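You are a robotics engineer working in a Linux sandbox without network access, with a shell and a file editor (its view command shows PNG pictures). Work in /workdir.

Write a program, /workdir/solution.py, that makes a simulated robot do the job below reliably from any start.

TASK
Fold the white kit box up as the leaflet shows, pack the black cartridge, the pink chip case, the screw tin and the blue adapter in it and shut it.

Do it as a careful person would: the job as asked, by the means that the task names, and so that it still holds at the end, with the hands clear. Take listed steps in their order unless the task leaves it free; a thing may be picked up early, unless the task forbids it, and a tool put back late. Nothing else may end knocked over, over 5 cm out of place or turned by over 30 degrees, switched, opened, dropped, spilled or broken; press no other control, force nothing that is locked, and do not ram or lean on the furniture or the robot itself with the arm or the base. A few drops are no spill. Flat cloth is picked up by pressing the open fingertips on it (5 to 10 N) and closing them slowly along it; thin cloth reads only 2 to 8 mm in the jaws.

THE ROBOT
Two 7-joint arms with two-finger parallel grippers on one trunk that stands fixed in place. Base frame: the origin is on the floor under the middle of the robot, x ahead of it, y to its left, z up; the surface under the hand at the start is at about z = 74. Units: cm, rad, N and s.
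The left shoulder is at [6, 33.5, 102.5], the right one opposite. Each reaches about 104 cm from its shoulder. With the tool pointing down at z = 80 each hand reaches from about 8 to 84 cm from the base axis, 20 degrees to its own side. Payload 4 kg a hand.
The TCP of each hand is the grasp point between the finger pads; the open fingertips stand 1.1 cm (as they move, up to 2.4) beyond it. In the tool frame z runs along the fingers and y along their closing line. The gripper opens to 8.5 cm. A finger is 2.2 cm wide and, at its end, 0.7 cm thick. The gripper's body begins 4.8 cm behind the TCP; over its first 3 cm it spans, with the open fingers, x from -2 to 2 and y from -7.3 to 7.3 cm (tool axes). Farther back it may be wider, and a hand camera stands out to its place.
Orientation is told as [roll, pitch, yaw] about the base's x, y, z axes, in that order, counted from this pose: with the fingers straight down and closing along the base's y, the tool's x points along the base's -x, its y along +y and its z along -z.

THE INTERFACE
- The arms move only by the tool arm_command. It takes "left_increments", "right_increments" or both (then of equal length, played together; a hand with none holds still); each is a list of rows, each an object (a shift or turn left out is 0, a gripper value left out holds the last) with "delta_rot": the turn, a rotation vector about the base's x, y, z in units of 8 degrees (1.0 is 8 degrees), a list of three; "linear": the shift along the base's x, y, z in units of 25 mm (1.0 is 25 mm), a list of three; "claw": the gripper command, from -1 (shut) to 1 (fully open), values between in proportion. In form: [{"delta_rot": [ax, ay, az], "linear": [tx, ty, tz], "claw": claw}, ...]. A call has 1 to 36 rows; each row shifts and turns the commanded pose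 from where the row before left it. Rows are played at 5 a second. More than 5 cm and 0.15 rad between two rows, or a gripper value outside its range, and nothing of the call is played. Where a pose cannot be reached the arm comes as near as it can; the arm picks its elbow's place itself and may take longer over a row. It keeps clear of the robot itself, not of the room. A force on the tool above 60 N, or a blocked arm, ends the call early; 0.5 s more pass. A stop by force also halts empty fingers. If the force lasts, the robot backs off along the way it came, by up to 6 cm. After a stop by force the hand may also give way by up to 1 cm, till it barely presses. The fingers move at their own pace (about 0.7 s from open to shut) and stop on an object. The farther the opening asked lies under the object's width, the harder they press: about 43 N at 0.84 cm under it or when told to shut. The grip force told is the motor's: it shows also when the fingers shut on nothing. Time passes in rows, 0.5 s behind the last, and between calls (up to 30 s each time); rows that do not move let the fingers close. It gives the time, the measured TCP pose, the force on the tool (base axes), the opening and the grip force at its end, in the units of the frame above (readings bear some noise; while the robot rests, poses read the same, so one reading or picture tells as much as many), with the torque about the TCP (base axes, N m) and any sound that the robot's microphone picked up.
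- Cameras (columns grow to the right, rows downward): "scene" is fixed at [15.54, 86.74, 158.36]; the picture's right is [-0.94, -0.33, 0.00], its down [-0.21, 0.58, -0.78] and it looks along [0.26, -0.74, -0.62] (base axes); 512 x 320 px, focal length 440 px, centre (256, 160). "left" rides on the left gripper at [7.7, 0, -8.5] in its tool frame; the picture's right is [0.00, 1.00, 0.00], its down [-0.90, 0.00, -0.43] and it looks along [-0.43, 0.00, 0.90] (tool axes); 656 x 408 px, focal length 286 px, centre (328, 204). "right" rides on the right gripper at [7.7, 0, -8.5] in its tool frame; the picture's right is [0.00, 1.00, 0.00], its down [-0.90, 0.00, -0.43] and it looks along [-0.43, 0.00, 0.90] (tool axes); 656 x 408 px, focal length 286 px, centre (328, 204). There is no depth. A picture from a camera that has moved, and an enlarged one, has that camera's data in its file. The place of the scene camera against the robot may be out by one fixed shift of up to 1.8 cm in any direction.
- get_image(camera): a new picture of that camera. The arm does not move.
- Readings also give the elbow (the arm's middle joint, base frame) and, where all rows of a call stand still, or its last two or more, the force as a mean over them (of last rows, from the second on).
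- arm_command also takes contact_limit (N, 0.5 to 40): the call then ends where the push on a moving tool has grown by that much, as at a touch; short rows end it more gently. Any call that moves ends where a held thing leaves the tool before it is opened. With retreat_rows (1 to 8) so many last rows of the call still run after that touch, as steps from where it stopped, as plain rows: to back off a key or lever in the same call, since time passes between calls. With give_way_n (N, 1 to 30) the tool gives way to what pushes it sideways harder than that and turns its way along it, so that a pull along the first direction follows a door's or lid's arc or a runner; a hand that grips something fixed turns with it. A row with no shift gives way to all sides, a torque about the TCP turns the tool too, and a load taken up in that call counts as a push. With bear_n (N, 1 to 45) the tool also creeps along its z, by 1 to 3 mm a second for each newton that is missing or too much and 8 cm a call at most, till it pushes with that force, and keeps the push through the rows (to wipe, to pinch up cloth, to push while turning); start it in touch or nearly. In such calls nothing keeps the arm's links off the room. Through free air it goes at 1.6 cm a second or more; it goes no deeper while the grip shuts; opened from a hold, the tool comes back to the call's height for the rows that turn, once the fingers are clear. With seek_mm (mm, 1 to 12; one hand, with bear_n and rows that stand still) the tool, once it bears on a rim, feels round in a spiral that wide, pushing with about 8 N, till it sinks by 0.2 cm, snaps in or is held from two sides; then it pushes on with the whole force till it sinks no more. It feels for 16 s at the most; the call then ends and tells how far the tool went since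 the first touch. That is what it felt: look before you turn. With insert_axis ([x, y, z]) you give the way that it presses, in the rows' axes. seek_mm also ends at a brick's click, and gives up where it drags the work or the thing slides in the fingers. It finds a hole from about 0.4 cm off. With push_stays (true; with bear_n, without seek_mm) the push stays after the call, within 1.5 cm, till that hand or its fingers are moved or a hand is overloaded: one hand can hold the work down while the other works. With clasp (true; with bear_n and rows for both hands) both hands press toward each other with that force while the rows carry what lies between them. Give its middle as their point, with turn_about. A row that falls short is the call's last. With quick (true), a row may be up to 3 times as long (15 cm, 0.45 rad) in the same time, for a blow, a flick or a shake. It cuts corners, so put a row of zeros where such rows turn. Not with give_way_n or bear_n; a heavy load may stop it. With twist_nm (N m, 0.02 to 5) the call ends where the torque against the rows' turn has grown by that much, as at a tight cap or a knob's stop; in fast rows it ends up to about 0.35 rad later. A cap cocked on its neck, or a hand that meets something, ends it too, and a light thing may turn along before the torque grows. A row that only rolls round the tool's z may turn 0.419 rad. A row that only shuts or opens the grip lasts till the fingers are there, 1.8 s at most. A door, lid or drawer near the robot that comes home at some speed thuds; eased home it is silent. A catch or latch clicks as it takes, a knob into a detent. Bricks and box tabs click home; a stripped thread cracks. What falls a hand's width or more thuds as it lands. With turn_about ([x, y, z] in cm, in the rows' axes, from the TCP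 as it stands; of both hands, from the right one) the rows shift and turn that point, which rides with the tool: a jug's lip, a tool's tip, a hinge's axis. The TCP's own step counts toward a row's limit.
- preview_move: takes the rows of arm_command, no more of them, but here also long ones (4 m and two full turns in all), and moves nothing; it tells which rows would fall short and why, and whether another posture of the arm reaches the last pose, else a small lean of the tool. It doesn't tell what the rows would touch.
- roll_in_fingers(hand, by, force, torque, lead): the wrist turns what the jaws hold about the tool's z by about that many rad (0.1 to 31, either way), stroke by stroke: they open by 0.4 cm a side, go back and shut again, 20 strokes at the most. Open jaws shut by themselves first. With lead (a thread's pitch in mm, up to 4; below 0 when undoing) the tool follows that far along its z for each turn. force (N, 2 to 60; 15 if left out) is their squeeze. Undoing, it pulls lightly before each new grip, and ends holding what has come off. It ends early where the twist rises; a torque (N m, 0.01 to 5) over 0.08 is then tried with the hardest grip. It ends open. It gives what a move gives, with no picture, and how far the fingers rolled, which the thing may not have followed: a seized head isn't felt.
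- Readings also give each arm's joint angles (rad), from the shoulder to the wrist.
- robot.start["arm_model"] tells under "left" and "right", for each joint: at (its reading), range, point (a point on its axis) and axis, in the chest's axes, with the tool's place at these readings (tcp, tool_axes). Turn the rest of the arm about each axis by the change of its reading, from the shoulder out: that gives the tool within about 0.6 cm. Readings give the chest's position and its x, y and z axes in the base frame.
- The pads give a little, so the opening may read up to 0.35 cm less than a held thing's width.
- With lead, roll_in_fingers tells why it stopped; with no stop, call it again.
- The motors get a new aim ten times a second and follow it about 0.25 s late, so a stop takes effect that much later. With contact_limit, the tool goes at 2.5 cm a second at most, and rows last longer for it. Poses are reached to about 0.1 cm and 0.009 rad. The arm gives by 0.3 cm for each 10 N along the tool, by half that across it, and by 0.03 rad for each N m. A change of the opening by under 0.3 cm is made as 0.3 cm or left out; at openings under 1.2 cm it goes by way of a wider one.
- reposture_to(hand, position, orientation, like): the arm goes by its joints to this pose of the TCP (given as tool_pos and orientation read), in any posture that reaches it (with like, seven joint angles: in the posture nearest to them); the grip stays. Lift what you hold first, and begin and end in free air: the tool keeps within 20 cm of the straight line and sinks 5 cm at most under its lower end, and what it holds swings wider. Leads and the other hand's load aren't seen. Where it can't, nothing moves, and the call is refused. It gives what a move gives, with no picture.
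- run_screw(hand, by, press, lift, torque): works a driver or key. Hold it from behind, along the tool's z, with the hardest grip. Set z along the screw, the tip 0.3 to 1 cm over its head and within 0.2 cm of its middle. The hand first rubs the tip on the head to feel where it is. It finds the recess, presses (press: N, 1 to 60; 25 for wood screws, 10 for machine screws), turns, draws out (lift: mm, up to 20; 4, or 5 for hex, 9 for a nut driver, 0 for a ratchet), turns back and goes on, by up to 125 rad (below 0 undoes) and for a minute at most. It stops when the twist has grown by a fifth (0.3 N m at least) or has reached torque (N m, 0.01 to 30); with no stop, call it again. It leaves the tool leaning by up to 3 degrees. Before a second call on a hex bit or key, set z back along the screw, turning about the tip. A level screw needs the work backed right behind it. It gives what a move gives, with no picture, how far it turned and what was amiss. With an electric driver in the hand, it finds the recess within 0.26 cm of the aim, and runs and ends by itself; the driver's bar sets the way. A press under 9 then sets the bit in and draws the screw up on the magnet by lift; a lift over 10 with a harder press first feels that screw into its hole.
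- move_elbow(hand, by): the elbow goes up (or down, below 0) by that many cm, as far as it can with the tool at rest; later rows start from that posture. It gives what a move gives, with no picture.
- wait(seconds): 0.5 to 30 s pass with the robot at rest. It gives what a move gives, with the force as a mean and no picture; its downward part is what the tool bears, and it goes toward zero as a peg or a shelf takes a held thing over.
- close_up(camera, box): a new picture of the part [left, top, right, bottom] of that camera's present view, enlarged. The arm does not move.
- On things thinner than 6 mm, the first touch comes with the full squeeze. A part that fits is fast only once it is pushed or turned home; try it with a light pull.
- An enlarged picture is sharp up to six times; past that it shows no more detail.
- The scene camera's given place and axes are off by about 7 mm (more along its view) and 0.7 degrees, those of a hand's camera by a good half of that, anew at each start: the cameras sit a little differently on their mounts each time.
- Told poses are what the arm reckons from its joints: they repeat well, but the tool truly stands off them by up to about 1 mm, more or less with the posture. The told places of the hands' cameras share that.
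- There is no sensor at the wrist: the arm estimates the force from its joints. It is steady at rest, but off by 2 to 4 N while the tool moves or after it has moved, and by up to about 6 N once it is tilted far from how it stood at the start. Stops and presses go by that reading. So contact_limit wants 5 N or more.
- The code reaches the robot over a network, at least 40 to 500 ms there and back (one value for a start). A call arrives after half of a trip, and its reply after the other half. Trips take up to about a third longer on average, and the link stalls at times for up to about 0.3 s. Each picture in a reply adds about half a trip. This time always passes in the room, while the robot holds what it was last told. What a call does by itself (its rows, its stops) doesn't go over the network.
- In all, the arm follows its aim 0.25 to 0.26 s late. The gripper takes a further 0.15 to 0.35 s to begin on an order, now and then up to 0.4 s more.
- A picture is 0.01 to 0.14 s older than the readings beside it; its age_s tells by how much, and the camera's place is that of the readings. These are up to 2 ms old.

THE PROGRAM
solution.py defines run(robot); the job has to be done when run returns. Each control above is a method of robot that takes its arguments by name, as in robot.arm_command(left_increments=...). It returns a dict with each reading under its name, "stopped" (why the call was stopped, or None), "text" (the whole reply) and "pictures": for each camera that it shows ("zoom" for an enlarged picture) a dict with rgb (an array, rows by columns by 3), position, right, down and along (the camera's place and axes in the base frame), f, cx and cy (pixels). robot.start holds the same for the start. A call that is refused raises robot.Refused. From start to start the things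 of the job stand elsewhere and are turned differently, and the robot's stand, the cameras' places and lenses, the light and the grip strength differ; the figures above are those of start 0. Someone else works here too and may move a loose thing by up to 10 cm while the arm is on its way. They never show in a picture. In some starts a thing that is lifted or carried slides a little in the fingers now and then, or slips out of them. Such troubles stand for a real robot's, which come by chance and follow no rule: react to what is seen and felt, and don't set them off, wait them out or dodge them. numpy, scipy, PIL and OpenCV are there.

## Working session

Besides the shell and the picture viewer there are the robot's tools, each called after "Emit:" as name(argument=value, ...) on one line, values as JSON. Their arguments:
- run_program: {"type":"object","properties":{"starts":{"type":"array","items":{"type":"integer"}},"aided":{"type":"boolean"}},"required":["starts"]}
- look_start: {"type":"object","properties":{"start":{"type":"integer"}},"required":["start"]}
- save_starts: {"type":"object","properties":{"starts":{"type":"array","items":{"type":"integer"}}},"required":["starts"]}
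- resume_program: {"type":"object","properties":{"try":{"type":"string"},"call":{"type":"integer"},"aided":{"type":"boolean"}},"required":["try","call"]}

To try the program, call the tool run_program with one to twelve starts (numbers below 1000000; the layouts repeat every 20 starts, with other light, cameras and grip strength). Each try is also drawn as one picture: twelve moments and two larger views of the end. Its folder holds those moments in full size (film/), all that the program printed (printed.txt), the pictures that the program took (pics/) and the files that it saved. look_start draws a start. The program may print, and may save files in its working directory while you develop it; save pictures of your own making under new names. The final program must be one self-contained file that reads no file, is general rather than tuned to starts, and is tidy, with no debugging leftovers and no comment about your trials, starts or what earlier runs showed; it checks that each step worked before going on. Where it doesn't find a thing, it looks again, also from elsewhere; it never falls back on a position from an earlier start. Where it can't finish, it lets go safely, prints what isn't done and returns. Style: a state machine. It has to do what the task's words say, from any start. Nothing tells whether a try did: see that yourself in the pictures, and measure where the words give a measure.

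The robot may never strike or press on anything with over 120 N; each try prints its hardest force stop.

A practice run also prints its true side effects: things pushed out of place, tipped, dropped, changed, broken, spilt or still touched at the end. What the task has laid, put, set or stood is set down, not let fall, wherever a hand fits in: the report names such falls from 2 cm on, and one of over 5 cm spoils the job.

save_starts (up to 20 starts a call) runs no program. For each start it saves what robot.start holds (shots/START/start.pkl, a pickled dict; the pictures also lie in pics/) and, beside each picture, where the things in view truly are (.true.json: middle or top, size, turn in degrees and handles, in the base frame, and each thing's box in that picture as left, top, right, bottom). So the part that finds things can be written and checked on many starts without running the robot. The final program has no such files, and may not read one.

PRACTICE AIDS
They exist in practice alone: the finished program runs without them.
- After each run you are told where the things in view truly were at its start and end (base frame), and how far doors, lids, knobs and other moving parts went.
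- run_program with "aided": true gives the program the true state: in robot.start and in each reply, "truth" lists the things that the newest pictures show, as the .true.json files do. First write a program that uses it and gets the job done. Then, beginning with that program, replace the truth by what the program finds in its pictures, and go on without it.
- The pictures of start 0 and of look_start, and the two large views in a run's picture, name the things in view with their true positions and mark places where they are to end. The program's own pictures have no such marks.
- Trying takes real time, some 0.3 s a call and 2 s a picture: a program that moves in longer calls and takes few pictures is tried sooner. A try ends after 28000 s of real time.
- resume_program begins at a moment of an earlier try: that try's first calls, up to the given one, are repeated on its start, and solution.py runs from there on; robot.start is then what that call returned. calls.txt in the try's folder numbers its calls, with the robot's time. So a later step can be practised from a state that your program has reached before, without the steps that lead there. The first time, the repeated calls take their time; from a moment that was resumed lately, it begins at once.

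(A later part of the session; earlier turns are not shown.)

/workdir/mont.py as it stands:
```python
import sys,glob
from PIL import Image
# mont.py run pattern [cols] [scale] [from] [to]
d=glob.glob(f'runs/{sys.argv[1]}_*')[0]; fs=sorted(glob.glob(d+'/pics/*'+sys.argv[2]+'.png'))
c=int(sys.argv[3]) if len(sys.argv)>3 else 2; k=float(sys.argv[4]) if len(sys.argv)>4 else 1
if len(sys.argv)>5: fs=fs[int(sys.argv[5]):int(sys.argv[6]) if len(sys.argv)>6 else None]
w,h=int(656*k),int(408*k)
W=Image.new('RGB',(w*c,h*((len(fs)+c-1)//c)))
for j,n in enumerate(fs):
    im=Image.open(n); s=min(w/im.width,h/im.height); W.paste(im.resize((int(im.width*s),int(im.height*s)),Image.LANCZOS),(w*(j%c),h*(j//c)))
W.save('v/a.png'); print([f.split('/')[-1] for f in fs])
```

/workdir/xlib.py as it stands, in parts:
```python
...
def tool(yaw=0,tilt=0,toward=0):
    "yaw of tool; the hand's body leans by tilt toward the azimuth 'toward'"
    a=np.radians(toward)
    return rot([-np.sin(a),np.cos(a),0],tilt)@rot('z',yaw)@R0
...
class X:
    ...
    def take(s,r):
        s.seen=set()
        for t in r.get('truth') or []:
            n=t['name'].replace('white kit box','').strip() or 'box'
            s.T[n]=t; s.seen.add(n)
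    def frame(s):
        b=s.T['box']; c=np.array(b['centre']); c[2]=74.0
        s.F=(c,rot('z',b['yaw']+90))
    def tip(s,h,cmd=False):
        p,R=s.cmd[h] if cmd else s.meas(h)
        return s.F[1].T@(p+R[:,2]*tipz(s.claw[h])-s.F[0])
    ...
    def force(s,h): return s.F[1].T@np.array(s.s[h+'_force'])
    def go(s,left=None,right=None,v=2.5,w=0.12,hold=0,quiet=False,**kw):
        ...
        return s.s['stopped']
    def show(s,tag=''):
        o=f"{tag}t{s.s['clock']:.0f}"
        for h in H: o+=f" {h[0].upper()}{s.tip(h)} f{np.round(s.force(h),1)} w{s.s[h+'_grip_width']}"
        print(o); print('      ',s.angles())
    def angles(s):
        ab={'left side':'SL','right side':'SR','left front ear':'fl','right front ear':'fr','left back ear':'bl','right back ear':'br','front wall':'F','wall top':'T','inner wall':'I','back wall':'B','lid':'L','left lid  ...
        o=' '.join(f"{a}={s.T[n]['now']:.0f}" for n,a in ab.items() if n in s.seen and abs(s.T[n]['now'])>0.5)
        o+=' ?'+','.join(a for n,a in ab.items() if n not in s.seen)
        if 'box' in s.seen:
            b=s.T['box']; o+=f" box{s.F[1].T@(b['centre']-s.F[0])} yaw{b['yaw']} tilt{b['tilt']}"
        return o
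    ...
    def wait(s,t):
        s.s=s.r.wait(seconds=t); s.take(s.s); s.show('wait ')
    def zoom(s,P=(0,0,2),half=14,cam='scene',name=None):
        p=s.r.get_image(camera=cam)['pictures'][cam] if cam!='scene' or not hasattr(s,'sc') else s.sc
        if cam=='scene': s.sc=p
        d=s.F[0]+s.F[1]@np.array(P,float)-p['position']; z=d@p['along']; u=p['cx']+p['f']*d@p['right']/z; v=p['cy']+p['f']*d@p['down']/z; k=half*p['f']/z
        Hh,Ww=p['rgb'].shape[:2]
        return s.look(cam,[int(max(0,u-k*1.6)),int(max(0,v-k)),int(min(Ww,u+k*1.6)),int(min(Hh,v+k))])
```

View /workdir/v/a.png

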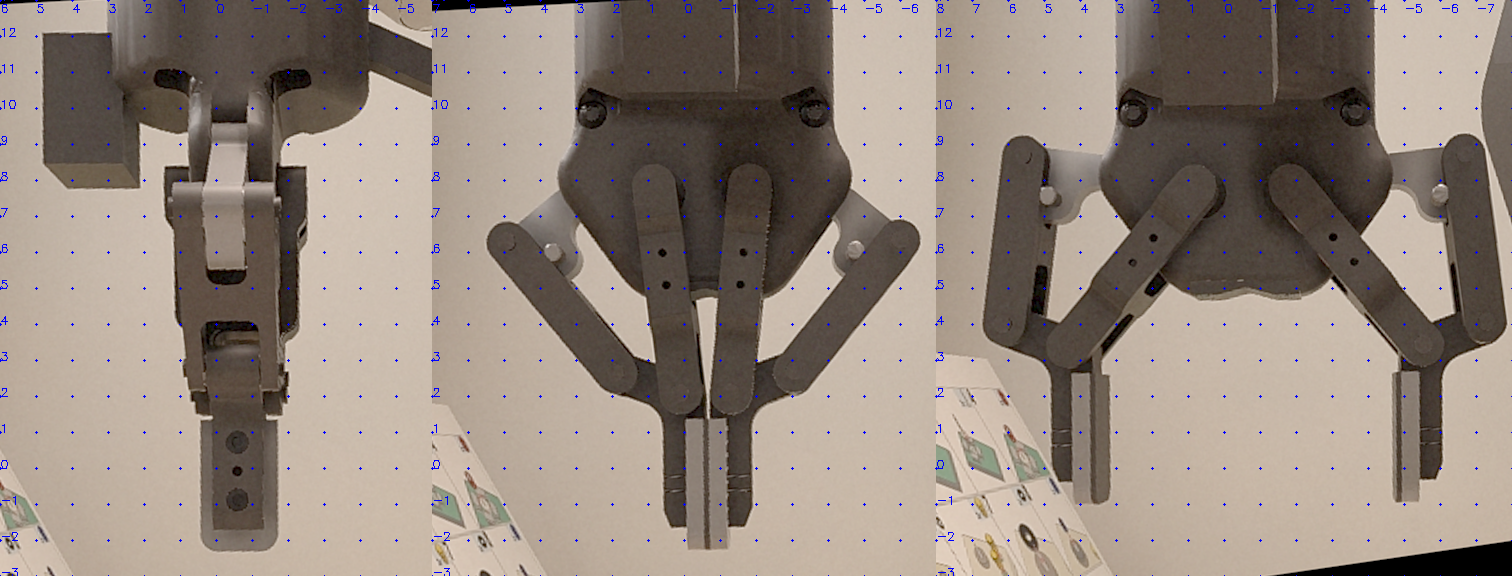

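Emit:
run_program(starts=[2], aided=true)

```text
start 2: the program ran to its end; ended at 79 s after 23 calls; force stops 0; side effects: kit box is still touched; picture: runs/007_start2/film.png
truly, at the start (base frame, cm): white kit box middle [40.0, 1.7, 74.1], turned -70.0 degrees; black cartridge middle [42.4, 26.7, 74.9], turned -58.0 degrees; white kit box inside top [40.1, 1.7, 74.3], turned -70.0 degrees; pink chip case middle [55.3, 27.5, 75.0], turned -51.0 degrees; screw tin middle [43.1, -23.8, 75.0], turned 172.0 degrees; blue adapter middle [32.4, -21.6, 74.8], turned 5.0 degrees; white kit box right side middle [43.6, -8.5, 74.1], turned to 0.0 degrees (shut 90.0, open 0.0); white kit box right back ear middle [52.6, -5.3, 74.1], turned to 0.0 degrees (shut 90.0, open 0.0); white kit box right front ear middle [34.4, -11.8, 74.1], turned to -0.0 degrees (shut 90.0, open 0.0); joystick cover middle [44.5, -38.0, 76.3], turned -88.0 degrees; white kit box right lid wing middle [61.1, -1.2, 74.1], turned to 0.0 degrees (shut 90.0, open 0.0); white kit box left back ear middle [45.3, 15.0, 74.1], turned to 0.0 degrees (shut 90.0, open 0.0); white kit box left lid wing middle [54.5, 17.3, 74.1], turned to 0.0 degrees (shut 90.0, open 0.0); white kit box back wall middle [49.0, 4.9, 74.1], turned to -0.0 degrees (shut 90.0, open 0.0); white kit box left side middle [36.3, 11.9, 74.1], turned to 0.0 degrees (shut 90.0, open 0.0); fire button middle [32.5, -34.5, 75.4], turned -90.0 degrees
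truly, at the end (base frame, cm): white kit box middle [39.9, 1.8, 74.1], turned -70.0 degrees; black cartridge middle [42.4, 26.7, 74.9], turned -58.0 degrees; white kit box inside top [40.1, 1.8, 74.3], turned -70.0 degrees; pink chip case middle [55.3, 27.5, 75.0], turned -51.0 degrees; screw tin middle [43.1, -23.8, 75.0], turned 172.0 degrees; blue adapter middle [32.4, -21.6, 74.8], turned 5.0 degrees; white kit box right side middle [43.6, -8.4, 74.2], turned to 0.5 degrees (shut 90.0, open 0.0); white kit box back wall middle [49.0, 5.0, 74.1], turned to 0.0 degrees (shut 90.0, open 0.0); white kit box front wall middle [30.9, -1.5, 74.1], turned to 0.0 degrees (shut 90.0, open 0.0); white kit box right back ear middle [52.5, -5.2, 74.2], turned to 0.0 degrees (shut 90.0, open 0.0); white kit box right front ear middle [34.3, -11.7, 74.2], turned to -0.0 degrees (shut 90.0, open 0.0); white kit box wall top middle [28.6, -2.3, 74.2], turned to -0.0 degrees (shut 90.0, open 0.0); white kit box left side middle [36.3, 11.9, 74.1], turned to 0.0 degrees (shut 90.0, open 0.0); white kit box inner wall middle [26.3, -3.1, 74.2], turned to -0.0 degrees (shut 90.0, open 0.0); white kit box left back ear middle [45.3, 15.1, 74.2], turned to 0.0 degrees (shut 90.0, open 0.0); white kit box left front ear middle [27.1, 8.7, 74.2], turned to -0.0 degrees (shut 90.0, open 0.0)
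truly, parts that move: white kit box right side turns from 90 (shut) to 0 (open) degrees: 0 at the start, 0 to 4.2 on the way, 0.5 at the end; white kit box right back ear turns from 90 (shut) to 0 (open) degrees: 0 at the start, 0 to 0 on the way, 0 at the end; white kit box right front ear turns from 90 (shut) to 0 (open) degrees: -0 at the start, -0 to -0 on the way, -0 at the end; white kit box right lid wing turns from 90 (shut) to 0 (open) degrees: 0 at the start, 0 to 0 on the way, 0 at the end; white kit box left back ear turns from 90 (shut) to 0 (open) degrees: 0 at the start, 0 to 0 on the way, 0 at the end; white kit box left lid wing turns from 90 (shut) to 0 (open) degrees: 0 at the start, 0 to 0 on the way, 0 at the end; white kit box back wall turns from 90 (shut) to 0 (open) degrees: -0 at the start, -0 to -0 on the way, 0 at the end; white kit box left side turns from 90 (shut) to 0 (open) degrees: 0 at the start, 0 to 0 on the way, 0 at the end
3.4] w0.0
        ?L,wl,wr,fp box[0.  0.  0.1] yaw-70.0 tilt0
t16 L[-0.01 -3.05  0.53] f[-1.   2.6  6.8] w0.0 R[  0.04 -14.15   0.01] f[-1.4 -3.3  3.4] w0.0
        ?L,wl,wr,fp box[0.  0.  0.1] yaw-70.0 tilt0
t18 L[-0.01 -3.05  0.53] f[-0.9  2.6  6.7] w0.0 R[  0.04 -14.06   0.02] f[-1.8 -4.   3.6] w0.0
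        ?L,wl,wr,fp box[0.  0.  0.1] yaw-70.0 tilt0
t19 L[-0.01 -3.05  0.53] f[-0.9  2.7  6.8] w0.0 R[  0.04 -14.06   0.02] f[-1.7 -6.2  3.8] w0.0
        ?L,wl,wr,fp box[0.  0.  0.1] yaw-70.0 tilt0
t21 L[-0.04 -3.02  0.53] f[-1.4  3.3  7.1] w0.0 R[ -0.04 -13.91   0.52] f[-0.3 -4.1 -1.1] w0.0
       SR=4 ?L,wl,wr,fp box[-0.06  0.13  0.1 ] yaw-70.0 tilt0
t23 L[-0.04 -3.02  0.53] f[-1.4  3.2  7.2] w0.0 R[  0.04 -12.87   2.47] f[0.  0.1 1.8] w0.0
       SR=1 ?L,wl,wr,fp box[-0.06  0.13  0.1 ] yaw-70.0 tilt0
   look scene SR=1 ?L,wl,wr,fp box[-0.06  0.13  0.1 ] yaw-70.0 tilt0
t25 L[-0.04 -3.03  0.53] f[-1.3  3.   7.1] w0.0 R[  0.05 -14.53   1.98] f[-1.4  0.9  0.9] w0.0
       SR=1 ?L,wl,wr,fp box[-0.06  0.13  0.1 ] yaw-70.0 tilt0
t28 L[-0.04 -3.03  0.53] f[-1.3  2.8  7.1] w0.0 R[ 0.07 -9.97  2.95] f[-1.2  1.   1.4] w0.0
       SR=1 ?L,wl,wr,fp box[-0.06  0.13  0.1 ] yaw-70.0 tilt0
t31 L[-0.03 -3.03  0.53] f[-1.3  2.9  7.1] w0.0 R[  0.1  -14.59   2.97] f[-0.8 -0.7  1.3] w0.0
       SR=1 ?L,wl,wr,fp box[-0.06  0.13  0.1 ] yaw-70.0 tilt0
wait t42 L[-0.03 -3.04  0.53] f[-1.3  2.7  7.1] w0.0 R[  0.09 -14.59   2.96] f[-0.6 -0.5  1.6] w0.0
       SR=1 ?L,wl,wr,fp box[-0.06  0.13  0.1 ] yaw-70.0 tilt0
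t46 L[-0.04 -3.05  0.53] f[-1.3  2.7  7. ] w0.0 R[-0.01 -8.79  2.93] f[-0.8 -0.5  1.2] w0.0
        ?L,wl,wr,fp box[-0.06  0.13  0.1 ] yaw-70.0 tilt0
t49 L[-0.04 -3.05  0.53] f[-1.3  2.6  6.9] w0.0 R[  0.06 -14.63   2.98] f[-1.1  0.2  1.2] w0.0
        ?L,wl,wr,fp box[-0.06  0.13  0.1 ] yaw-70.0 tilt0
wait t60 L[-0.03 -3.07  0.53] f[-1.3  2.5  6.9] w0.0 R[  0.06 -14.62   2.98] f[-1.1  0.3  1.2] w0.0
        ?L,wl,wr,fp box[-0.06  0.13  0.1 ] yaw-70.0 tilt0
t63 L[-0.03 -3.07  0.53] f[-1.4  2.4  6.9] w0.0 R[ 0.08 -7.62  2.96] f[-0.6 -0.7 -1.4] w0.0
        ?L,wl,wr,fp box[-0.06  0.13  0.1 ] yaw-70.0 tilt0
t67 L[-0.03 -3.07  0.53] f[-1.2  2.5  6.9] w0.0 R[  0.07 -14.66   3.02] f[-1.1 -0.8  0.7] w0.0
        ?L,wl,wr,fp box[-0.06  0.13  0.1 ] yaw-70.0 tilt0
wait t78 L[-0.04 -3.07  0.53] f[-1.3  2.3  6.8] w0.0 R[  0.06 -14.64   3.01] f[-1.2 -0.6  0.6] w0.0
        ?L,wl,wr,fp box[-0.06  0.13  0.1 ] yaw-70.0 tilt0
   look scene  ?L,wl,wr,fp box[-0.06  0.13  0.1 ] yaw-70.0 tilt0
```

```bash
cd /workdir
cat > e.py <<'EOF'
def run(robot):
    x=X(robot); x.frame()
    x.go(left=((0,-3,10),tool(0,35,90),-1),right=((0,-24.5,10),tool(-90),-1),quiet=True)
    x.go(left=((0,-3,2.0),),right=((0,-15,10.0),tool(-180)),quiet=True)
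    x.go(left=((0,-3,1.0),),right=((0,-15,6.0),tool(-270)),quiet=True)
    x.go(right=((0,-15,1.0),),quiet=True)
    x.go(left=((0,-3,-0.3),),right=((0,-14.6,0.0),),v=0.3,hold=2)
    x.go(right=((0,-13.2,0.0),),v=0.3,hold=2)
    def arc(a,low=0.3,push=0.1):
        a=np.radians(a)
        return (0,-8.65-4.35*np.cos(a)-0.15*np.sin(a)-1.1+push,max(0.04,0.15+4.35*np.sin(a)-0.15*np.cos(a)-low))
    for a in (5,10,20,30,40):
        x.go(right=(arc(a,0,0.9),),v=0.3,hold=1)
    x.go(right=((0,-14.5,2.0),),v=0.5,hold=1)
    x.go(right=((0,-14.5,1.0),),v=0.5,quiet=True)
    for v in (-9.9,-8.7,-7.5):
        x.go(right=[((0,-12,1.5),),((0,v,3),)],v=0.5,hold=1)
        x.go(right=((0,-14.5,3),),v=0.5,hold=1)
        x.wait(10)
    x.zoom()
EOF
./mk e.py
```

```text
(no output)
```

Emit:
run_program(starts=[2], aided=true)

```text
start 2: the program ran to its end; ended at 81 s after 24 calls; force stops 0; side effects: kit box is still touched; picture: runs/008_start2/film.png
truly, at the start (base frame, cm): white kit box middle [40.0, 1.7, 74.1], turned -70.0 degrees; black cartridge middle [42.4, 26.7, 74.9], turned -58.0 degrees; white kit box inside top [40.1, 1.7, 74.3], turned -70.0 degrees; pink chip case middle [55.3, 27.5, 75.0], turned -51.0 degrees; screw tin middle [43.1, -23.8, 75.0], turned 172.0 degrees; blue adapter middle [32.4, -21.6, 74.8], turned 5.0 degrees; white kit box right side middle [43.6, -8.5, 74.1], turned to 0.0 degrees (shut 90.0, open 0.0); white kit box right back ear middle [52.6, -5.3, 74.1], turned to 0.0 degrees (shut 90.0, open 0.0); white kit box right front ear middle [34.4, -11.8, 74.1], turned to -0.0 degrees (shut 90.0, open 0.0); joystick cover middle [44.5, -38.0, 76.3], turned -88.0 degrees; white kit box right lid wing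 middle [61.1, -1.2, 74.1], turned to 0.0 degrees (shut 90.0, open 0.0); white kit box left back ear middle [45.3, 15.0, 74.1], turned to 0.0 degrees (shut 90.0, open 0.0); white kit box left lid wing middle [54.5, 17.3, 74.1], turned to 0.0 degrees (shut 90.0, open 0.0); white kit box back wall middle [49.0, 4.9, 74.1], turned to -0.0 degrees (shut 90.0, open 0.0); white kit box left side middle [36.3, 11.9, 74.1], turned to 0.0 degrees (shut 90.0, open 0.0); fire button middle [32.5, -34.5, 75.4], turned -90.0 degrees
truly, at the end (base frame, cm): white kit box middle [39.9, 2.1, 74.1], turned -70.0 degrees; black cartridge middle [42.4, 26.7, 74.9], turned -58.0 degrees; white kit box inside top [40.1, 2.1, 74.3], turned -70.0 degrees; pink chip case middle [55.3, 27.5, 75.0], turned -51.0 degrees; screw tin middle [43.1, -23.8, 75.0], turned 172.0 degrees; blue adapter middle [32.4, -21.6, 74.8], turned 5.0 degrees; white kit box right side middle [43.3, -7.0, 76.1], turned to 61.5 degrees (shut 90.0, open 0.0); white kit box back wall middle [48.9, 5.4, 74.2], turned to 0.1 degrees (shut 90.0, open 0.0); white kit box front wall middle [30.9, -1.2, 74.2], turned to 0.0 degrees (shut 90.0, open 0.0); white kit box right back ear middle [52.2, -3.7, 76.0], turned to 0.0 degrees (shut 90.0, open 0.0); white kit box right front ear middle [34.1, -10.4, 76.0], turned to -0.0 degrees (shut 90.0, open 0.0); white kit box wall top middle [28.6, -2.1, 74.2], turned to -0.0 degrees (shut 90.0, open 0.0); white kit box left side middle [36.2, 12.2, 74.2], turned to 0.1 degrees (shut 90.0, open 0.0); white kit box inner wall middle [26.3, -2.9, 74.2], turned to -0.0 degrees (shut 90.0, open 0.0); white kit box left back ear middle [45.2, 15.5, 74.2], turned to 0.4 degrees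 (shut 90.0, open 0.0); white kit box left front ear middle [27.0, 8.9, 74.2], turned to 0.0 degrees (shut 90.0, open 0.0)
truly, parts that move: white kit box right side turns from 90 (shut) to 0 (open) degrees: 0 at the start, 0 to 120.6 on the way, 61.5 at the end; white kit box right back ear turns from 90 (shut) to 0 (open) degrees: 0 at the start, 0 to 0 on the way, 0 at the end; white kit box right front ear turns from 90 (shut) to 0 (open) degrees: -0 at the start, -0 to -0 on the way, -0 at the end; white kit box right lid wing turns from 90 (shut) to 0 (open) degrees: 0 at the start, 0 to 0 on the way, 0 at the end; white kit box left back ear turns from 90 (shut) to 0 (open) degrees: 0 at the start, 0 to 0.4 on the way, 0.4 at the end; white kit box left lid wing turns from 90 (shut) to 0 (open) degrees: 0 at the start, 0 to 0 on the way, 0 at the end; white kit box back wall turns from 90 (shut) to 0 (open) degrees: -0 at the start, -0 to 0.2 on the way, 0.1 at the end; white kit box left side turns from 90 (shut) to 0 (open) degrees: 0 at the start, 0 to 0.1 on the way, 0.1 at the end
4.03   0.02] f[ -1.8 -14.7   5.5] w0.0
        ?L,wl,wr,fp box[0.  0.  0.1] yaw-70.0 tilt0
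t18 L[ 0.02 -2.98  0.45] f[-2.   7.6 17.1] w0.0 R[ -0.04 -14.01   0.19] f[ -0.9 -12.    1. ] w0.0
       SR=2 ?L,wl,wr,fp box[0.  0.  0.1] yaw-70.0 tilt0
t19 L[ 0.02 -2.97  0.45] f[-1.9  7.9 17.2] w0.0 R[ -0.05 -13.94   0.5 ] f[ -1.1 -10.3  -0.8] w0.0
       SR=7 ?L,wl,wr,fp box[0.  0.  0.1] yaw-70.0 tilt0
t20 L[ 0.02 -2.96  0.44] f[-2.   8.3 17.3] w0.0 R[ -0.04 -13.82   1.15] f[  0.7 -11.6  -2.9] w0.0
       SR=15 ?L,wl,wr,fp box[0.  0.  0.1] yaw-70.0 tilt0
t22 L[ 0.03 -2.95  0.44] f[-1.8  8.4 17.2] w0.0 R[ -0.04 -13.51   1.97] f[ -0.2 -12.7   1.7] w0.0
       SR=28 ?L,wl,wr,fp box[0.03 0.09 0.1 ] yaw-70.0 tilt0
t24 L[ 0.03 -2.95  0.44] f[-1.9  8.3 17.2] w0.0 R[ -0.03 -13.03   2.77] f[ -0.6 -11.6   3.4] w0.0
       SR=40 ?L,wl,wr,fp box[0.03 0.09 0.1 ] yaw-70.0 tilt0
t26 L[ 0.03 -2.96  0.44] f[-1.3  7.9 16.9] w0.0 R[ -0.04 -14.54   1.92] f[ 0.3 -0.1  0.4] w0.0
       SR=16 ?L,wl,wr,fp box[0.03 0.09 0.1 ] yaw-70.0 tilt0
t30 L[ 0.09 -2.67  0.43] f[ 0.  12.9 17.6] w0.0 R[  0.12 -10.75   3.87] f[ -5.4 -13.5  22.3] w0.0
       SR=69 ?L,wl,wr,fp box[0.02 0.63 0.1 ] yaw-70.0 tilt0
t33 L[ 0.08 -2.86  0.42] f[-0.4  9.6 16.3] w0.0 R[  0.01 -14.57   2.87] f[-0.6 -1.   1.1] w0.0
       SR=33 ?L,wl,wr,fp box[0.08 0.5  0.1 ] yaw-70.0 tilt0
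wait t44 L[ 0.07 -2.96  0.44] f[-0.5  8.3 15.8] w0.0 R[  0.01 -14.55   2.88] f[-0.6 -1.1  1.1] w0.0
       SR=33 ?L,wl,wr,fp box[0.04 0.41 0.1 ] yaw-70.0 tilt0
t48 L[ 0.07 -2.97  0.44] f[-0.4  8.  16. ] w0.0 R[-0.02 -9.11  2.72] f[ 0.  -6.3 -2.1] w0.0
       SR=97 ?L,wl,wr,fp box[0.08 0.5  0.1 ] yaw-70.0 tilt0
t51 L[ 0.08 -2.98  0.44] f[-0.4  7.6 15.7] w0.0 R[  0.09 -14.53   2.9 ] f[-0.2 -0.   0.8] w0.0
       SR=48 ?L,wl,wr,fp box[0.04 0.41 0.1 ] yaw-70.0 tilt0
wait t62 L[ 0.08 -2.99  0.43] f[-0.3  6.9 15.4] w0.0 R[  0.09 -14.51   2.9 ] f[-0.2 -0.   0.8] w0.0
       SR=48 ?L,wl,wr,fp box[0.04 0.41 0.1 ] yaw-70.0 tilt0
t66 L[ 0.07 -2.99  0.43] f[-0.4  6.8 15.4] w0.0 R[ 0.11 -7.85  2.91] f[-1.3 -5.2  1.9] w0.0
       SR=121 ?L,wl,wr,fp box[0.04 0.41 0.1 ] yaw-70.0 tilt0
t70 L[ 0.08 -3.01  0.43] f[-0.4  6.6 15.3] w0.0 R[  0.13 -14.55   2.97] f[-0.3  0.4  2.3] w0.0
       SR=62 ?L,wl,wr,fp box[0.04 0.41 0.1 ] yaw-70.0 tilt0
wait t80 L[ 0.08 -3.04  0.43] f[-0.4  6.1 15.1] w0.0 R[  0.13 -14.54   2.96] f[-0.3  0.3  2.4] w0.0
       SR=62 ?L,wl,wr,fp box[0.04 0.41 0.1 ] yaw-70.0 tilt0
   look scene SR=62 ?L,wl,wr,fp box[0.04 0.41 0.1 ] yaw-70.0 tilt0
```

```bash
cd /workdir
python3 - <<'EOF'
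s=open('/workdir/xlib.py').read()
a=s.index("    def show"); b=s.index("    def angles")
s=s[:a]+'''    def show(s,tag=''):
        f=lambda a,d:' '.join(f'{q:.{d}f}' for q in a)
        o=f"{tag}#{s.n}"
        for h in H: o+=f" {h[0].upper()}[{f(s.tip(h),1)}|{f(s.force(h),0)}"+(f"|w{s.s[h+'_grip_width']}" if s.s[h+'_grip_width']>0.05 else '')+']'
        print(o,s.angles())
'''+s[b:]
s=s.replace("s.seen=set()\n","s.seen=set(); s.n=getattr(s,'n',-1)+1\n")
s=s.replace('''        o+=' ?'+','.join(a for n,a in ab.items() if n not in s.seen)\n''','')
s=s.replace('''o+=f" box{s.F[1].T@(b['centre']-s.F[0])} yaw{b['yaw']} tilt{b['tilt']}"''','''q=s.F[1].T@(b['centre']-s.F[0]); o+=f" box({q[0]:.1f} {q[1]:.1f} {q[2]:.1f} y{b['yaw']:.0f} t{b['tilt']})"''')
open('/workdir/xlib.py','w').write(s)
EOF
cat > e.py <<'EOF'
def run(robot):
    x=X(robot); x.frame()
    x.go(left=((0,1,10),tool(0,35,90),-1),right=((0,-24.5,10),tool(-90),-1),quiet=True)
    x.go(left=((0,1,2.0),),right=((0,-15,10.0),tool(-180)),quiet=True)
    x.go(left=((0,1,1.0),),right=((0,-15,6.0),tool(-270)),quiet=True)
    x.go(right=((0,-15,1.0),),quiet=True)
    x.go(left=((0,1,-0.5),),right=((0,-14.6,0.0),),v=0.3,hold=2)
    def arc(a,r=4.35,push=0.1,low=0):
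        a=np.radians(a)
        return ((0,-8.65-r*np.cos(a)-0.15*np.sin(a)-1.1+push,max(0.02,0.15+r*np.sin(a)-0.15*np.cos(a)-low)),)
    x.go(right=[arc(0,push=0.9),arc(5,push=0.9),arc(10,push=0.9),arc(20,push=0.9),arc(30,push=0.8,low=0.3),arc(45,push=0.4,low=0.8),arc(70,low=1.0),arc(90,3.3)],v=0.4,hold=1)
    for a in (120,120,120,140,150,160,170,180):
        x.go(right=[arc(b,3.3) for b in np.linspace(90,a,5)],v=0.6,hold=1)
        x.go(right=[arc(b,3.3) for b in np.linspace(a,90,5)]+[((0,-13.5,3.3),)],v=1.0,hold=1)
    x.zoom()
EOF
./mk e.py
```

```text
(no output)
```

Emit:
run_program(starts=[2], aided=true)

```text
start 2: the program ran to its end; ended at 73 s after 24 calls; force stops 0; side effects: kit box is still touched; picture: runs/009_start2/film.png
truly, at the start (base frame, cm): white kit box middle [40.0, 1.7, 74.1], turned -70.0 degrees; black cartridge middle [42.4, 26.7, 74.9], turned -58.0 degrees; white kit box inside top [40.1, 1.7, 74.3], turned -70.0 degrees; pink chip case middle [55.3, 27.5, 75.0], turned -51.0 degrees; screw tin middle [43.1, -23.8, 75.0], turned 172.0 degrees; blue adapter middle [32.4, -21.6, 74.8], turned 5.0 degrees; white kit box right side middle [43.6, -8.5, 74.1], turned to 0.0 degrees (shut 90.0, open 0.0); white kit box right back ear middle [52.6, -5.3, 74.1], turned to 0.0 degrees (shut 90.0, open 0.0); white kit box right front ear middle [34.4, -11.8, 74.1], turned to -0.0 degrees (shut 90.0, open 0.0); joystick cover middle [44.5, -38.0, 76.3], turned -88.0 degrees; white kit box right lid wing middle [61.1, -1.2, 74.1], turned to 0.0 degrees (shut 90.0, open 0.0); white kit box left back ear middle [45.3, 15.0, 74.1], turned to 0.0 degrees (shut 90.0, open 0.0); white kit box left lid wing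 middle [54.5, 17.3, 74.1], turned to 0.0 degrees (shut 90.0, open 0.0); white kit box back wall middle [49.0, 4.9, 74.1], turned to -0.0 degrees (shut 90.0, open 0.0); white kit box left side middle [36.3, 11.9, 74.1], turned to 0.0 degrees (shut 90.0, open 0.0); fire button middle [32.5, -34.5, 75.4], turned -90.0 degrees
truly, at the end (base frame, cm): white kit box middle [40.1, 1.7, 74.1], turned -70.0 degrees; black cartridge middle [42.4, 26.7, 74.9], turned -58.0 degrees; white kit box inside top [40.2, 1.7, 74.3], turned -70.0 degrees; pink chip case middle [55.3, 27.5, 75.0], turned -51.0 degrees; screw tin middle [43.1, -23.8, 75.0], turned 172.0 degrees; blue adapter middle [32.4, -21.6, 74.8], turned 5.0 degrees; white kit box right side middle [43.0, -6.4, 76.3], turned to 92.0 degrees (shut 90.0, open 0.0); white kit box left side middle [36.4, 11.8, 74.2], turned to 0.1 degrees (shut 90.0, open 0.0); white kit box right back ear middle [51.9, -4.8, 76.3], turned to -39.5 degrees (shut 90.0, open 0.0); white kit box back wall middle [49.1, 4.9, 74.1], turned to 0.1 degrees (shut 90.0, open 0.0); white kit box front wall middle [31.0, -1.6, 74.2], turned to 0.0 degrees (shut 90.0, open 0.0); white kit box right front ear middle [34.9, -11.1, 76.4], turned to -39.5 degrees (shut 90.0, open 0.0); white kit box wall top middle [28.7, -2.4, 74.2], turned to -0.0 degrees (shut 90.0, open 0.0); white kit box left back ear middle [45.3, 15.0, 74.2], turned to 0.1 degrees (shut 90.0, open 0.0); white kit box left front ear middle [27.2, 8.5, 74.2], turned to -0.0 degrees (shut 90.0, open 0.0); white kit box inner wall middle [26.4, -3.3, 74.2], turned to -0.0 degrees (shut 90.0, open 0.0)
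truly, parts that move: white kit box right side turns from 90 (shut) to 0 (open) degrees: 0 at the start, 0 to 161.3 on the way, 92 at the end; white kit box right back ear turns from 90 (shut) to 0 (open) degrees: 0 at the start, -78.9 to 0.1 on the way, -39.5 at the end; white kit box right front ear turns from 90 (shut) to 0 (open) degrees: -0 at the start, -78.8 to -0 on the way, -39.5 at the end; white kit box right lid wing turns from 90 (shut) to 0 (open) degrees: 0 at the start, 0 to 0 on the way, 0 at the end; white kit box left back ear turns from 90 (shut) to 0 (open) degrees: 0 at the start, 0 to 0.1 on the way, 0.1 at the end; white kit box left lid wing turns from 90 (shut) to 0 (open) degrees: 0 at the start, 0 to 0 on the way, 0 at the end; white kit box back wall turns from 90 (shut) to 0 (open) degrees: -0 at the start, -0 to 0.2 on the way, 0.1 at the end; white kit box left side turns from 90 (shut) to 0 (open) degrees: 0 at the start, 0 to 0.1 on the way, 0.1 at the end
#5 L[0.0 1.0 0.4|-2 8 22] R[-0.0 -14.6 -0.0|-0 -2 4]  box(0.0 0.0 0.1 y-70 t0)
#6 L[0.0 1.0 0.4|-2 8 22] R[-0.0 -9.8 4.4|-5 -3 21] SR=90 box(0.0 0.0 0.1 y-70 t0)
#7 L[0.0 1.0 0.4|-2 8 22] R[0.0 -7.6 3.8|-1 3 15] SR=121 box(0.0 0.0 0.1 y-70 t0)
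#8 L[0.0 1.0 0.4|-2 8 22] R[-0.1 -13.5 3.3|-1 -1 1] SR=52 box(0.0 0.0 0.1 y-70 t0)
#9 L[0.1 1.0 0.4|-2 8 22] R[-0.1 -8.3 3.1|-0 -4 3] SR=119 box(0.0 0.0 0.1 y-70 t0)
#10 L[0.1 1.0 0.4|-2 8 22] R[-0.1 -13.5 3.3|0 2 0] SR=65 box(0.0 0.0 0.1 y-70 t0)
#11 L[0.1 1.0 0.4|-2 8 22] R[-0.0 -8.3 3.1|1 -3 2] SR=120 box(0.0 0.0 0.1 y-70 t0)
#12 L[0.1 1.0 0.4|-2 8 22] R[0.0 -13.5 3.3|-1 0 2] SR=67 box(0.0 0.0 0.1 y-70 t0)
#13 L[0.1 1.0 0.4|-2 8 22] R[0.0 -7.5 2.5|-2 -9 4] SR=136 fr=-3 br=-3 box(0.0 0.0 0.1 y-70 t0)
#14 L[0.1 1.0 0.4|-2 8 22] R[0.0 -13.5 3.2|-0 -1 1] SR=74 fr=-1 br=-1 box(0.0 0.0 0.1 y-70 t0)
#15 L[0.1 1.0 0.4|-2 7 22] R[0.1 -7.3 2.2|-4 -8 10] SR=142 fr=-14 br=-14 box(0.0 0.0 0.1 y-70 t0)
#16 L[0.1 1.0 0.4|-2 7 22] R[0.1 -13.5 3.2|-1 -0 0] SR=79 fr=-4 br=-5 box(0.0 0.0 0.1 y-70 t0)
#17 L[0.1 1.0 0.4|-2 7 22] R[0.1 -7.1 2.0|-6 -12 18] SR=147 fr=-26 br=-26 box(0.0 0.0 0.1 y-70 t0)
#18 L[0.1 1.0 0.4|-2 7 22] R[0.1 -13.5 3.2|0 -0 2] SR=83 fr=-15 br=-15 box(0.0 0.0 0.1 y-70 t0)
#19 L[0.1 1.0 0.4|-2 7 21] R[0.1 -6.9 1.7|-5 -10 21] SR=154 fr=-51 br=-51 box(0.0 0.0 0.1 y-70 t0)
#20 L[0.1 0.9 0.4|-2 7 22] R[0.1 -13.4 3.1|-1 1 1] SR=88 fr=-34 br=-34 box(0.1 -0.0 0.1 y-70 t0)
#21 L[0.1 0.9 0.4|-1 7 21] R[0.1 -6.7 1.3|-6 -11 25] SR=161 fr=-79 br=-79 box(0.1 -0.0 0.1 y-70 t0)
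#22 L[0.1 0.9 0.4|-2 7 22] R[0.1 -13.4 3.2|1 -0 0] SR=92 fr=-40 br=-40 box(0.1 -0.0 0.1 y-70 t0)
   look scene SR=92 fr=-40 br=-40 box(0.1 -0.0 0.1 y-70 t0)
```

```bash
cd /workdir
cat > prim.py <<'EOF'
OTHER={'left':'right','right':'left'}; SG={'left':1,'right':-1}
def cam(c,tilt=0,toward=0): return tool(c-180,tilt,toward)
def one(x,h,w,**k): return x.go(**{h:w},**k)
def hold(x,h,u,v,c,toward,tilt=35,z0=0.3,depth=1.1):
    R=cam(c,tilt,toward); low=0.65*abs(R[2,1])+1.1*abs(R[2,0])
    one(x,h,[((u,v,max(8,x.tip(h)[2])),R,-1),((u,v,1.5),)],quiet=True)
    one(x,h,((u,v,z0+low-depth),),v=0.5,hold=1,quiet=True)
def up(x,h,z=9):
    p=x.tip(h,True); one(x,h,((p[0],p[1],z),),quiet=True)
def raise_panel(x,h,P,d,L,R,over,push=0.9,first=40,r2=None):
    P=np.array(P,float); d=np.array(d,float)
    def at(s,z): return ((*(P+d*s),z),)
    def edge(a,off,low):
        a=np.radians(a); return at(L*np.cos(a)+0.15*np.sin(a)+off,max(-0.05,0.15+L*np.sin(a)-0.15*np.cos(a)-low))
    one(x,h,[((*(P+d*(L+1.3)),max(7,x.tip(h)[2])),R,-1),at(L+1.3,1.0)],quiet=True)
    one(x,h,[at(L+1.3,-0.05),at(L+0.6-push,-0.05)],v=0.4,hold=1,quiet=True)
    one(x,h,[edge(a,0.6-push,0.05) for a in np.linspace(0,first,9)[1:]],v=0.4,hold=1)
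    one(x,h,[edge(first*0.75,0.9,0),edge(first*0.4,2.2,0),edge(0,2.2,-0.2)],v=0.7,quiet=True)
    low=L*np.sin(np.radians(0.4*first))-0.15
    r=L-low
    one(x,h,[edge(first*0.4,1.25,low)]+[edge(a,1.25-0.6*min(1,(90-a)/30),low) for a in np.linspace(first*0.4,90,8)],v=0.6,hold=1)
    def face(a):
        a=np.radians(a); return at(r*np.cos(a)+0.15*np.sin(a)+0.65,0.15+r*np.sin(a)-0.15*np.cos(a))
    one(x,h,[face(a) for a in np.linspace(100,over,6)],v=0.6,hold=5)
    one(x,h,[face(a) for a in np.linspace(over,100,4)]+[at(3.5,r+0.5),at(3.5,8)],v=1.2)
def ear(x,h,s,e,over=135):
    "s side sign, e=+1 back / -1 front"
    hv=s*(8.65+0.55); r=3.7
    def pt(a,z=2.6):
        a=np.radians(a); t=np.array([e*np.cos(a),-s*np.sin(a)]); n=np.array([e*np.sin(a),s*np.cos(a)])
        return ((*(np.array([e*7.06,hv])+t*r+n*1.4),z),)
    one(x,h,[pt(-20,8),pt(-20)],quiet=True)
    one(x,h,[pt(a) for a in np.linspace(0,over,10)],v=0.8,hold=5)
    one(x,h,[pt(a) for a in np.linspace(over,50,4)]+[pt(50,8)],v=1.5)
def sides(x):
    for h in ('right','left'):
        s=SG[h]; o=OTHER[h]
        hold(x,o,0,-s*1,180,-s*90)
        raise_panel(x,h,(0,s*8.65),(0,s),4.35,cam(180),140)
        x.go(**{o:((0,-s*12,12),cam(180))},quiet=True)
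def ears(x):
    for h in ('left','right'):
        s=SG[h]; o=OTHER[h]
        one(x,h,((0,s*12,9),cam(180)),quiet=True)
        hold(x,o,0,-s*2,180,-s*90,25)
        for e in (-1,1): ear(x,h,s,e)
        x.go(**{o:[((0,-s*2,9),),((0,-s*12,12),cam(180))]},quiet=True)
EOF
cat > mk <<'EOF'
#!/bin/bash
cat xlib.py prim.py $1 > solution.py
EOF
cat > e.py <<'EOF'
def run(robot):
    x=X(robot); x.frame()
    x.go(left=((0,14,12),cam(180),-1),right=((0,-14,12),cam(180),-1),quiet=True)
    sides(x); ears(x)
    x.go(left=((0,20,16),cam(180),-1),right=((0,-20,16),cam(180),-1))
    x.zoom()
EOF
./mk e.py
```

```text
(no output)
```

Emit:
run_program(starts=[2], aided=true)

```text
start 2: the program ran to its end; ended at 126 s after 44 calls; force stops 0; side effects: none; picture: runs/010_start2/film.png
truly, at the start (base frame, cm): white kit box middle [40.0, 1.7, 74.1], turned -70.0 degrees; black cartridge middle [42.4, 26.7, 74.9], turned -58.0 degrees; white kit box inside top [40.1, 1.7, 74.3], turned -70.0 degrees; pink chip case middle [55.3, 27.5, 75.0], turned -51.0 degrees; screw tin middle [43.1, -23.8, 75.0], turned 172.0 degrees; blue adapter middle [32.4, -21.6, 74.8], turned 5.0 degrees; white kit box right side middle [43.6, -8.5, 74.1], turned to 0.0 degrees (shut 90.0, open 0.0); white kit box right back ear middle [52.6, -5.3, 74.1], turned to 0.0 degrees (shut 90.0, open 0.0); white kit box right front ear middle [34.4, -11.8, 74.1], turned to -0.0 degrees (shut 90.0, open 0.0); joystick cover middle [44.5, -38.0, 76.3], turned -88.0 degrees; white kit box right lid wing middle [61.1, -1.2, 74.1], turned to 0.0 degrees (shut 90.0, open 0.0); white kit box left back ear middle [45.3, 15.0, 74.1], turned to 0.0 degrees (shut 90.0, open 0.0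); white kit box left lid wing middle [54.5, 17.3, 74.1], turned to 0.0 degrees (shut 90.0, open 0.0); white kit box back wall middle [49.0, 4.9, 74.1], turned to -0.0 degrees (shut 90.0, open 0.0); white kit box left side middle [36.3, 11.9, 74.1], turned to 0.0 degrees (shut 90.0, open 0.0); fire button middle [32.5, -34.5, 75.4], turned -90.0 degrees
truly, at the end (base frame, cm): white kit box middle [40.0, 2.5, 74.1], turned -71.0 degrees; black cartridge middle [42.4, 26.7, 74.9], turned -58.0 degrees; white kit box inside top [40.1, 2.5, 74.3], turned -71.0 degrees; pink chip case middle [55.3, 27.5, 75.0], turned -51.0 degrees; screw tin middle [43.1, -23.8, 75.0], turned 172.0 degrees; blue adapter middle [32.4, -21.6, 74.8], turned 5.0 degrees; white kit box left side middle [36.9, 11.4, 76.2], turned to 69.8 degrees (shut 90.0, open 0.0); white kit box right side middle [42.9, -6.1, 76.3], turned to 80.1 degrees (shut 90.0, open 0.0); white kit box left front ear middle [30.2, 6.5, 77.1], turned to 72.4 degrees (shut 90.0, open 0.0); white kit box left back ear middle [45.0, 11.9, 77.0], turned to 71.0 degrees (shut 90.0, open 0.0); white kit box right back ear middle [51.7, -2.6, 76.3], turned to 9.5 degrees (shut 90.0, open 0.0); white kit box right front ear middle [33.7, -9.3, 76.3], turned to -1.4 degrees (shut 90.0, open 0.0); joystick cover middle [44.5, -38.0, 76.3], turned -88.0 degrees; white kit box front wall middle [30.9, -0.6, 74.2], turned to 1.0 degrees (shut 90.0, open 0.0); fire button middle [32.5, -34.5, 75.4], turned -90.0 degrees; white kit box left lid wing middle [54.6, 17.9, 74.2], turned to 0.6 degrees (shut 90.0, open 0.0)
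truly, parts that move: white kit box right side turns from 90 (shut) to 0 (open) degrees: 0 at the start, 0 to 138.9 on the way, 80.1 at the end; white kit box right back ear turns from 90 (shut) to 0 (open) degrees: 0 at the start, -9.4 to 24.8 on the way, 9.5 at the end; white kit box right front ear turns from 90 (shut) to 0 (open) degrees: -0 at the start, -6.8 to 0.6 on the way, -1.4 at the end; white kit box right lid wing turns from 90 (shut) to 0 (open) degrees: 0 at the start, 0 to 0.5 on the way, 0.5 at the end; white kit box left back ear turns from 90 (shut) to 0 (open) degrees: 0 at the start, -2 to 133.1 on the way, 71 at the end; white kit box left lid wing turns from 90 (shut) to 0 (open) degrees: 0 at the start, 0 to 0.6 on the way, 0.6 at the end; white kit box back wall turns from 90 (shut) to 0 (open) degrees: -0 at the start, -12.7 to 0.1 on the way, 0 at the end; white kit box left side turns from 90 (shut) to 0 (open) degrees: 0 at the start, 0 to 135.3 on the way, 69.8 at the end
#6 L[0.0 1.0 0.4|-3 7 23] R[0.0 -12.4 2.8|3 -9 3] SR=40 box(0.0 0.0 0.1 y-70 t0)
#8 L[0.0 1.0 0.4|-3 7 23] R[-0.0 -10.4 3.5|-1 -5 1] SR=86 box(0.0 0.0 0.1 y-70 t0)
#9 L[0.0 1.0 0.4|-3 7 22] R[-0.0 -7.1 2.5|-2 -3 3] SR=134 fr=-1 br=-1 box(0.0 0.0 0.1 y-70 t0)
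#10 L[0.0 1.0 0.4|-3 7 22] R[-0.0 -12.2 8.1|0 -1 0] SR=72 fr=-1 br=-1 box(0.0 0.0 0.1 y-70 t0)
#16 L[0.0 12.5 2.7|-1 13 2] R[0.0 -1.2 0.4|-5 -8 23] SL=40 SR=55 fr=-1 br=-1 box(0.0 0.1 0.1 y-70 t0)
#18 L[0.1 10.3 3.4|-1 6 -1] R[0.1 -1.2 0.4|-5 -7 23] SL=88 SR=55 fr=-1 br=-1 box(0.0 0.1 0.1 y-70 t0)
#19 L[0.1 7.1 2.4|-0 7 2] R[0.1 -1.2 0.4|-5 -7 23] SL=135 SR=55 fl=-2 fr=-1 bl=-2 br=-1 box(0.0 0.1 0.1 y-70 t0)
#20 L[0.0 12.3 8.0|1 -1 -1] R[0.1 -1.2 0.4|-5 -7 23] SL=72 SR=55 fl=-1 fr=-1 bl=-1 br=-1 box(0.0 0.1 0.1 y-70 t0)
#26 L[-5.3 5.7 2.6|-2 1 -1] R[0.1 -2.1 0.3|-5 -4 21] SL=72 SR=56 fl=136 fr=-1 bl=-1 br=-1 box(-0.0 -0.1 0.1 y-70 t0)
#27 L[-10.4 7.3 8.0|-1 2 -2] R[0.1 -2.1 0.3|-5 -4 21] SL=70 SR=56 fl=73 fr=-1 bl=-1 br=-1 box(-0.0 -0.1 0.1 y-70 t0)
#29 L[5.5 5.6 2.6|2 1 -2] R[0.1 -2.1 0.3|-4 -4 20] SL=72 SR=56 fl=73 fr=-1 bl=133 br=-1 box(0.1 -0.1 0.1 y-70 t0)
#30 L[10.5 7.4 8.0|1 1 -2] R[0.1 -2.1 0.3|-4 -4 20] SL=70 SR=56 fl=73 fr=-1 bl=71 br=-1 box(0.1 -0.1 0.1 y-70 t0)
#36 L[0.7 2.1 0.4|5 7 19] R[-5.7 -6.0 2.7|-3 -4 9] SL=70 SR=139 fl=72 fr=-7 bl=71 br=-9 box(1.0 0.4 0.1 y-70 t0)
#37 L[0.4 2.0 0.4|2 6 19] R[-10.6 -7.3 8.0|1 -0 2] SL=70 SR=80 fl=72 fr=1 bl=71 br=-1 box(0.7 0.4 0.1 y-72 t0)
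#39 L[-0.7 2.5 0.7|-14 17 34] R[7.4 -7.2 3.6|26 -18 11] SL=70 SR=120 fl=72 bl=71 br=25 F=3 T=1 B=-13 L=10 box(-0.5 0.9 0.5 y-73 t3)
#40 L[-0.0 2.3 0.3|-4 12 22] R[10.5 -7.4 8.1|0 0 0] SL=70 SR=80 fl=72 bl=71 br=10 F=1 T=1 box(0.3 0.8 0.1 y-71 t0)
#42 L[0.2 20.1 16.0|-0 1 -1] R[0.0 -20.2 16.0|1 0 1] SL=70 SR=80 fl=72 fr=-1 bl=71 br=10 F=1 wl=1 box(0.3 0.8 0.1 y-71 t0)
   look scene SL=70 SR=80 fl=72 fr=-1 bl=71 br=10 F=1 wl=1 box(0.3 0.8 0.1 y-71 t0)
```

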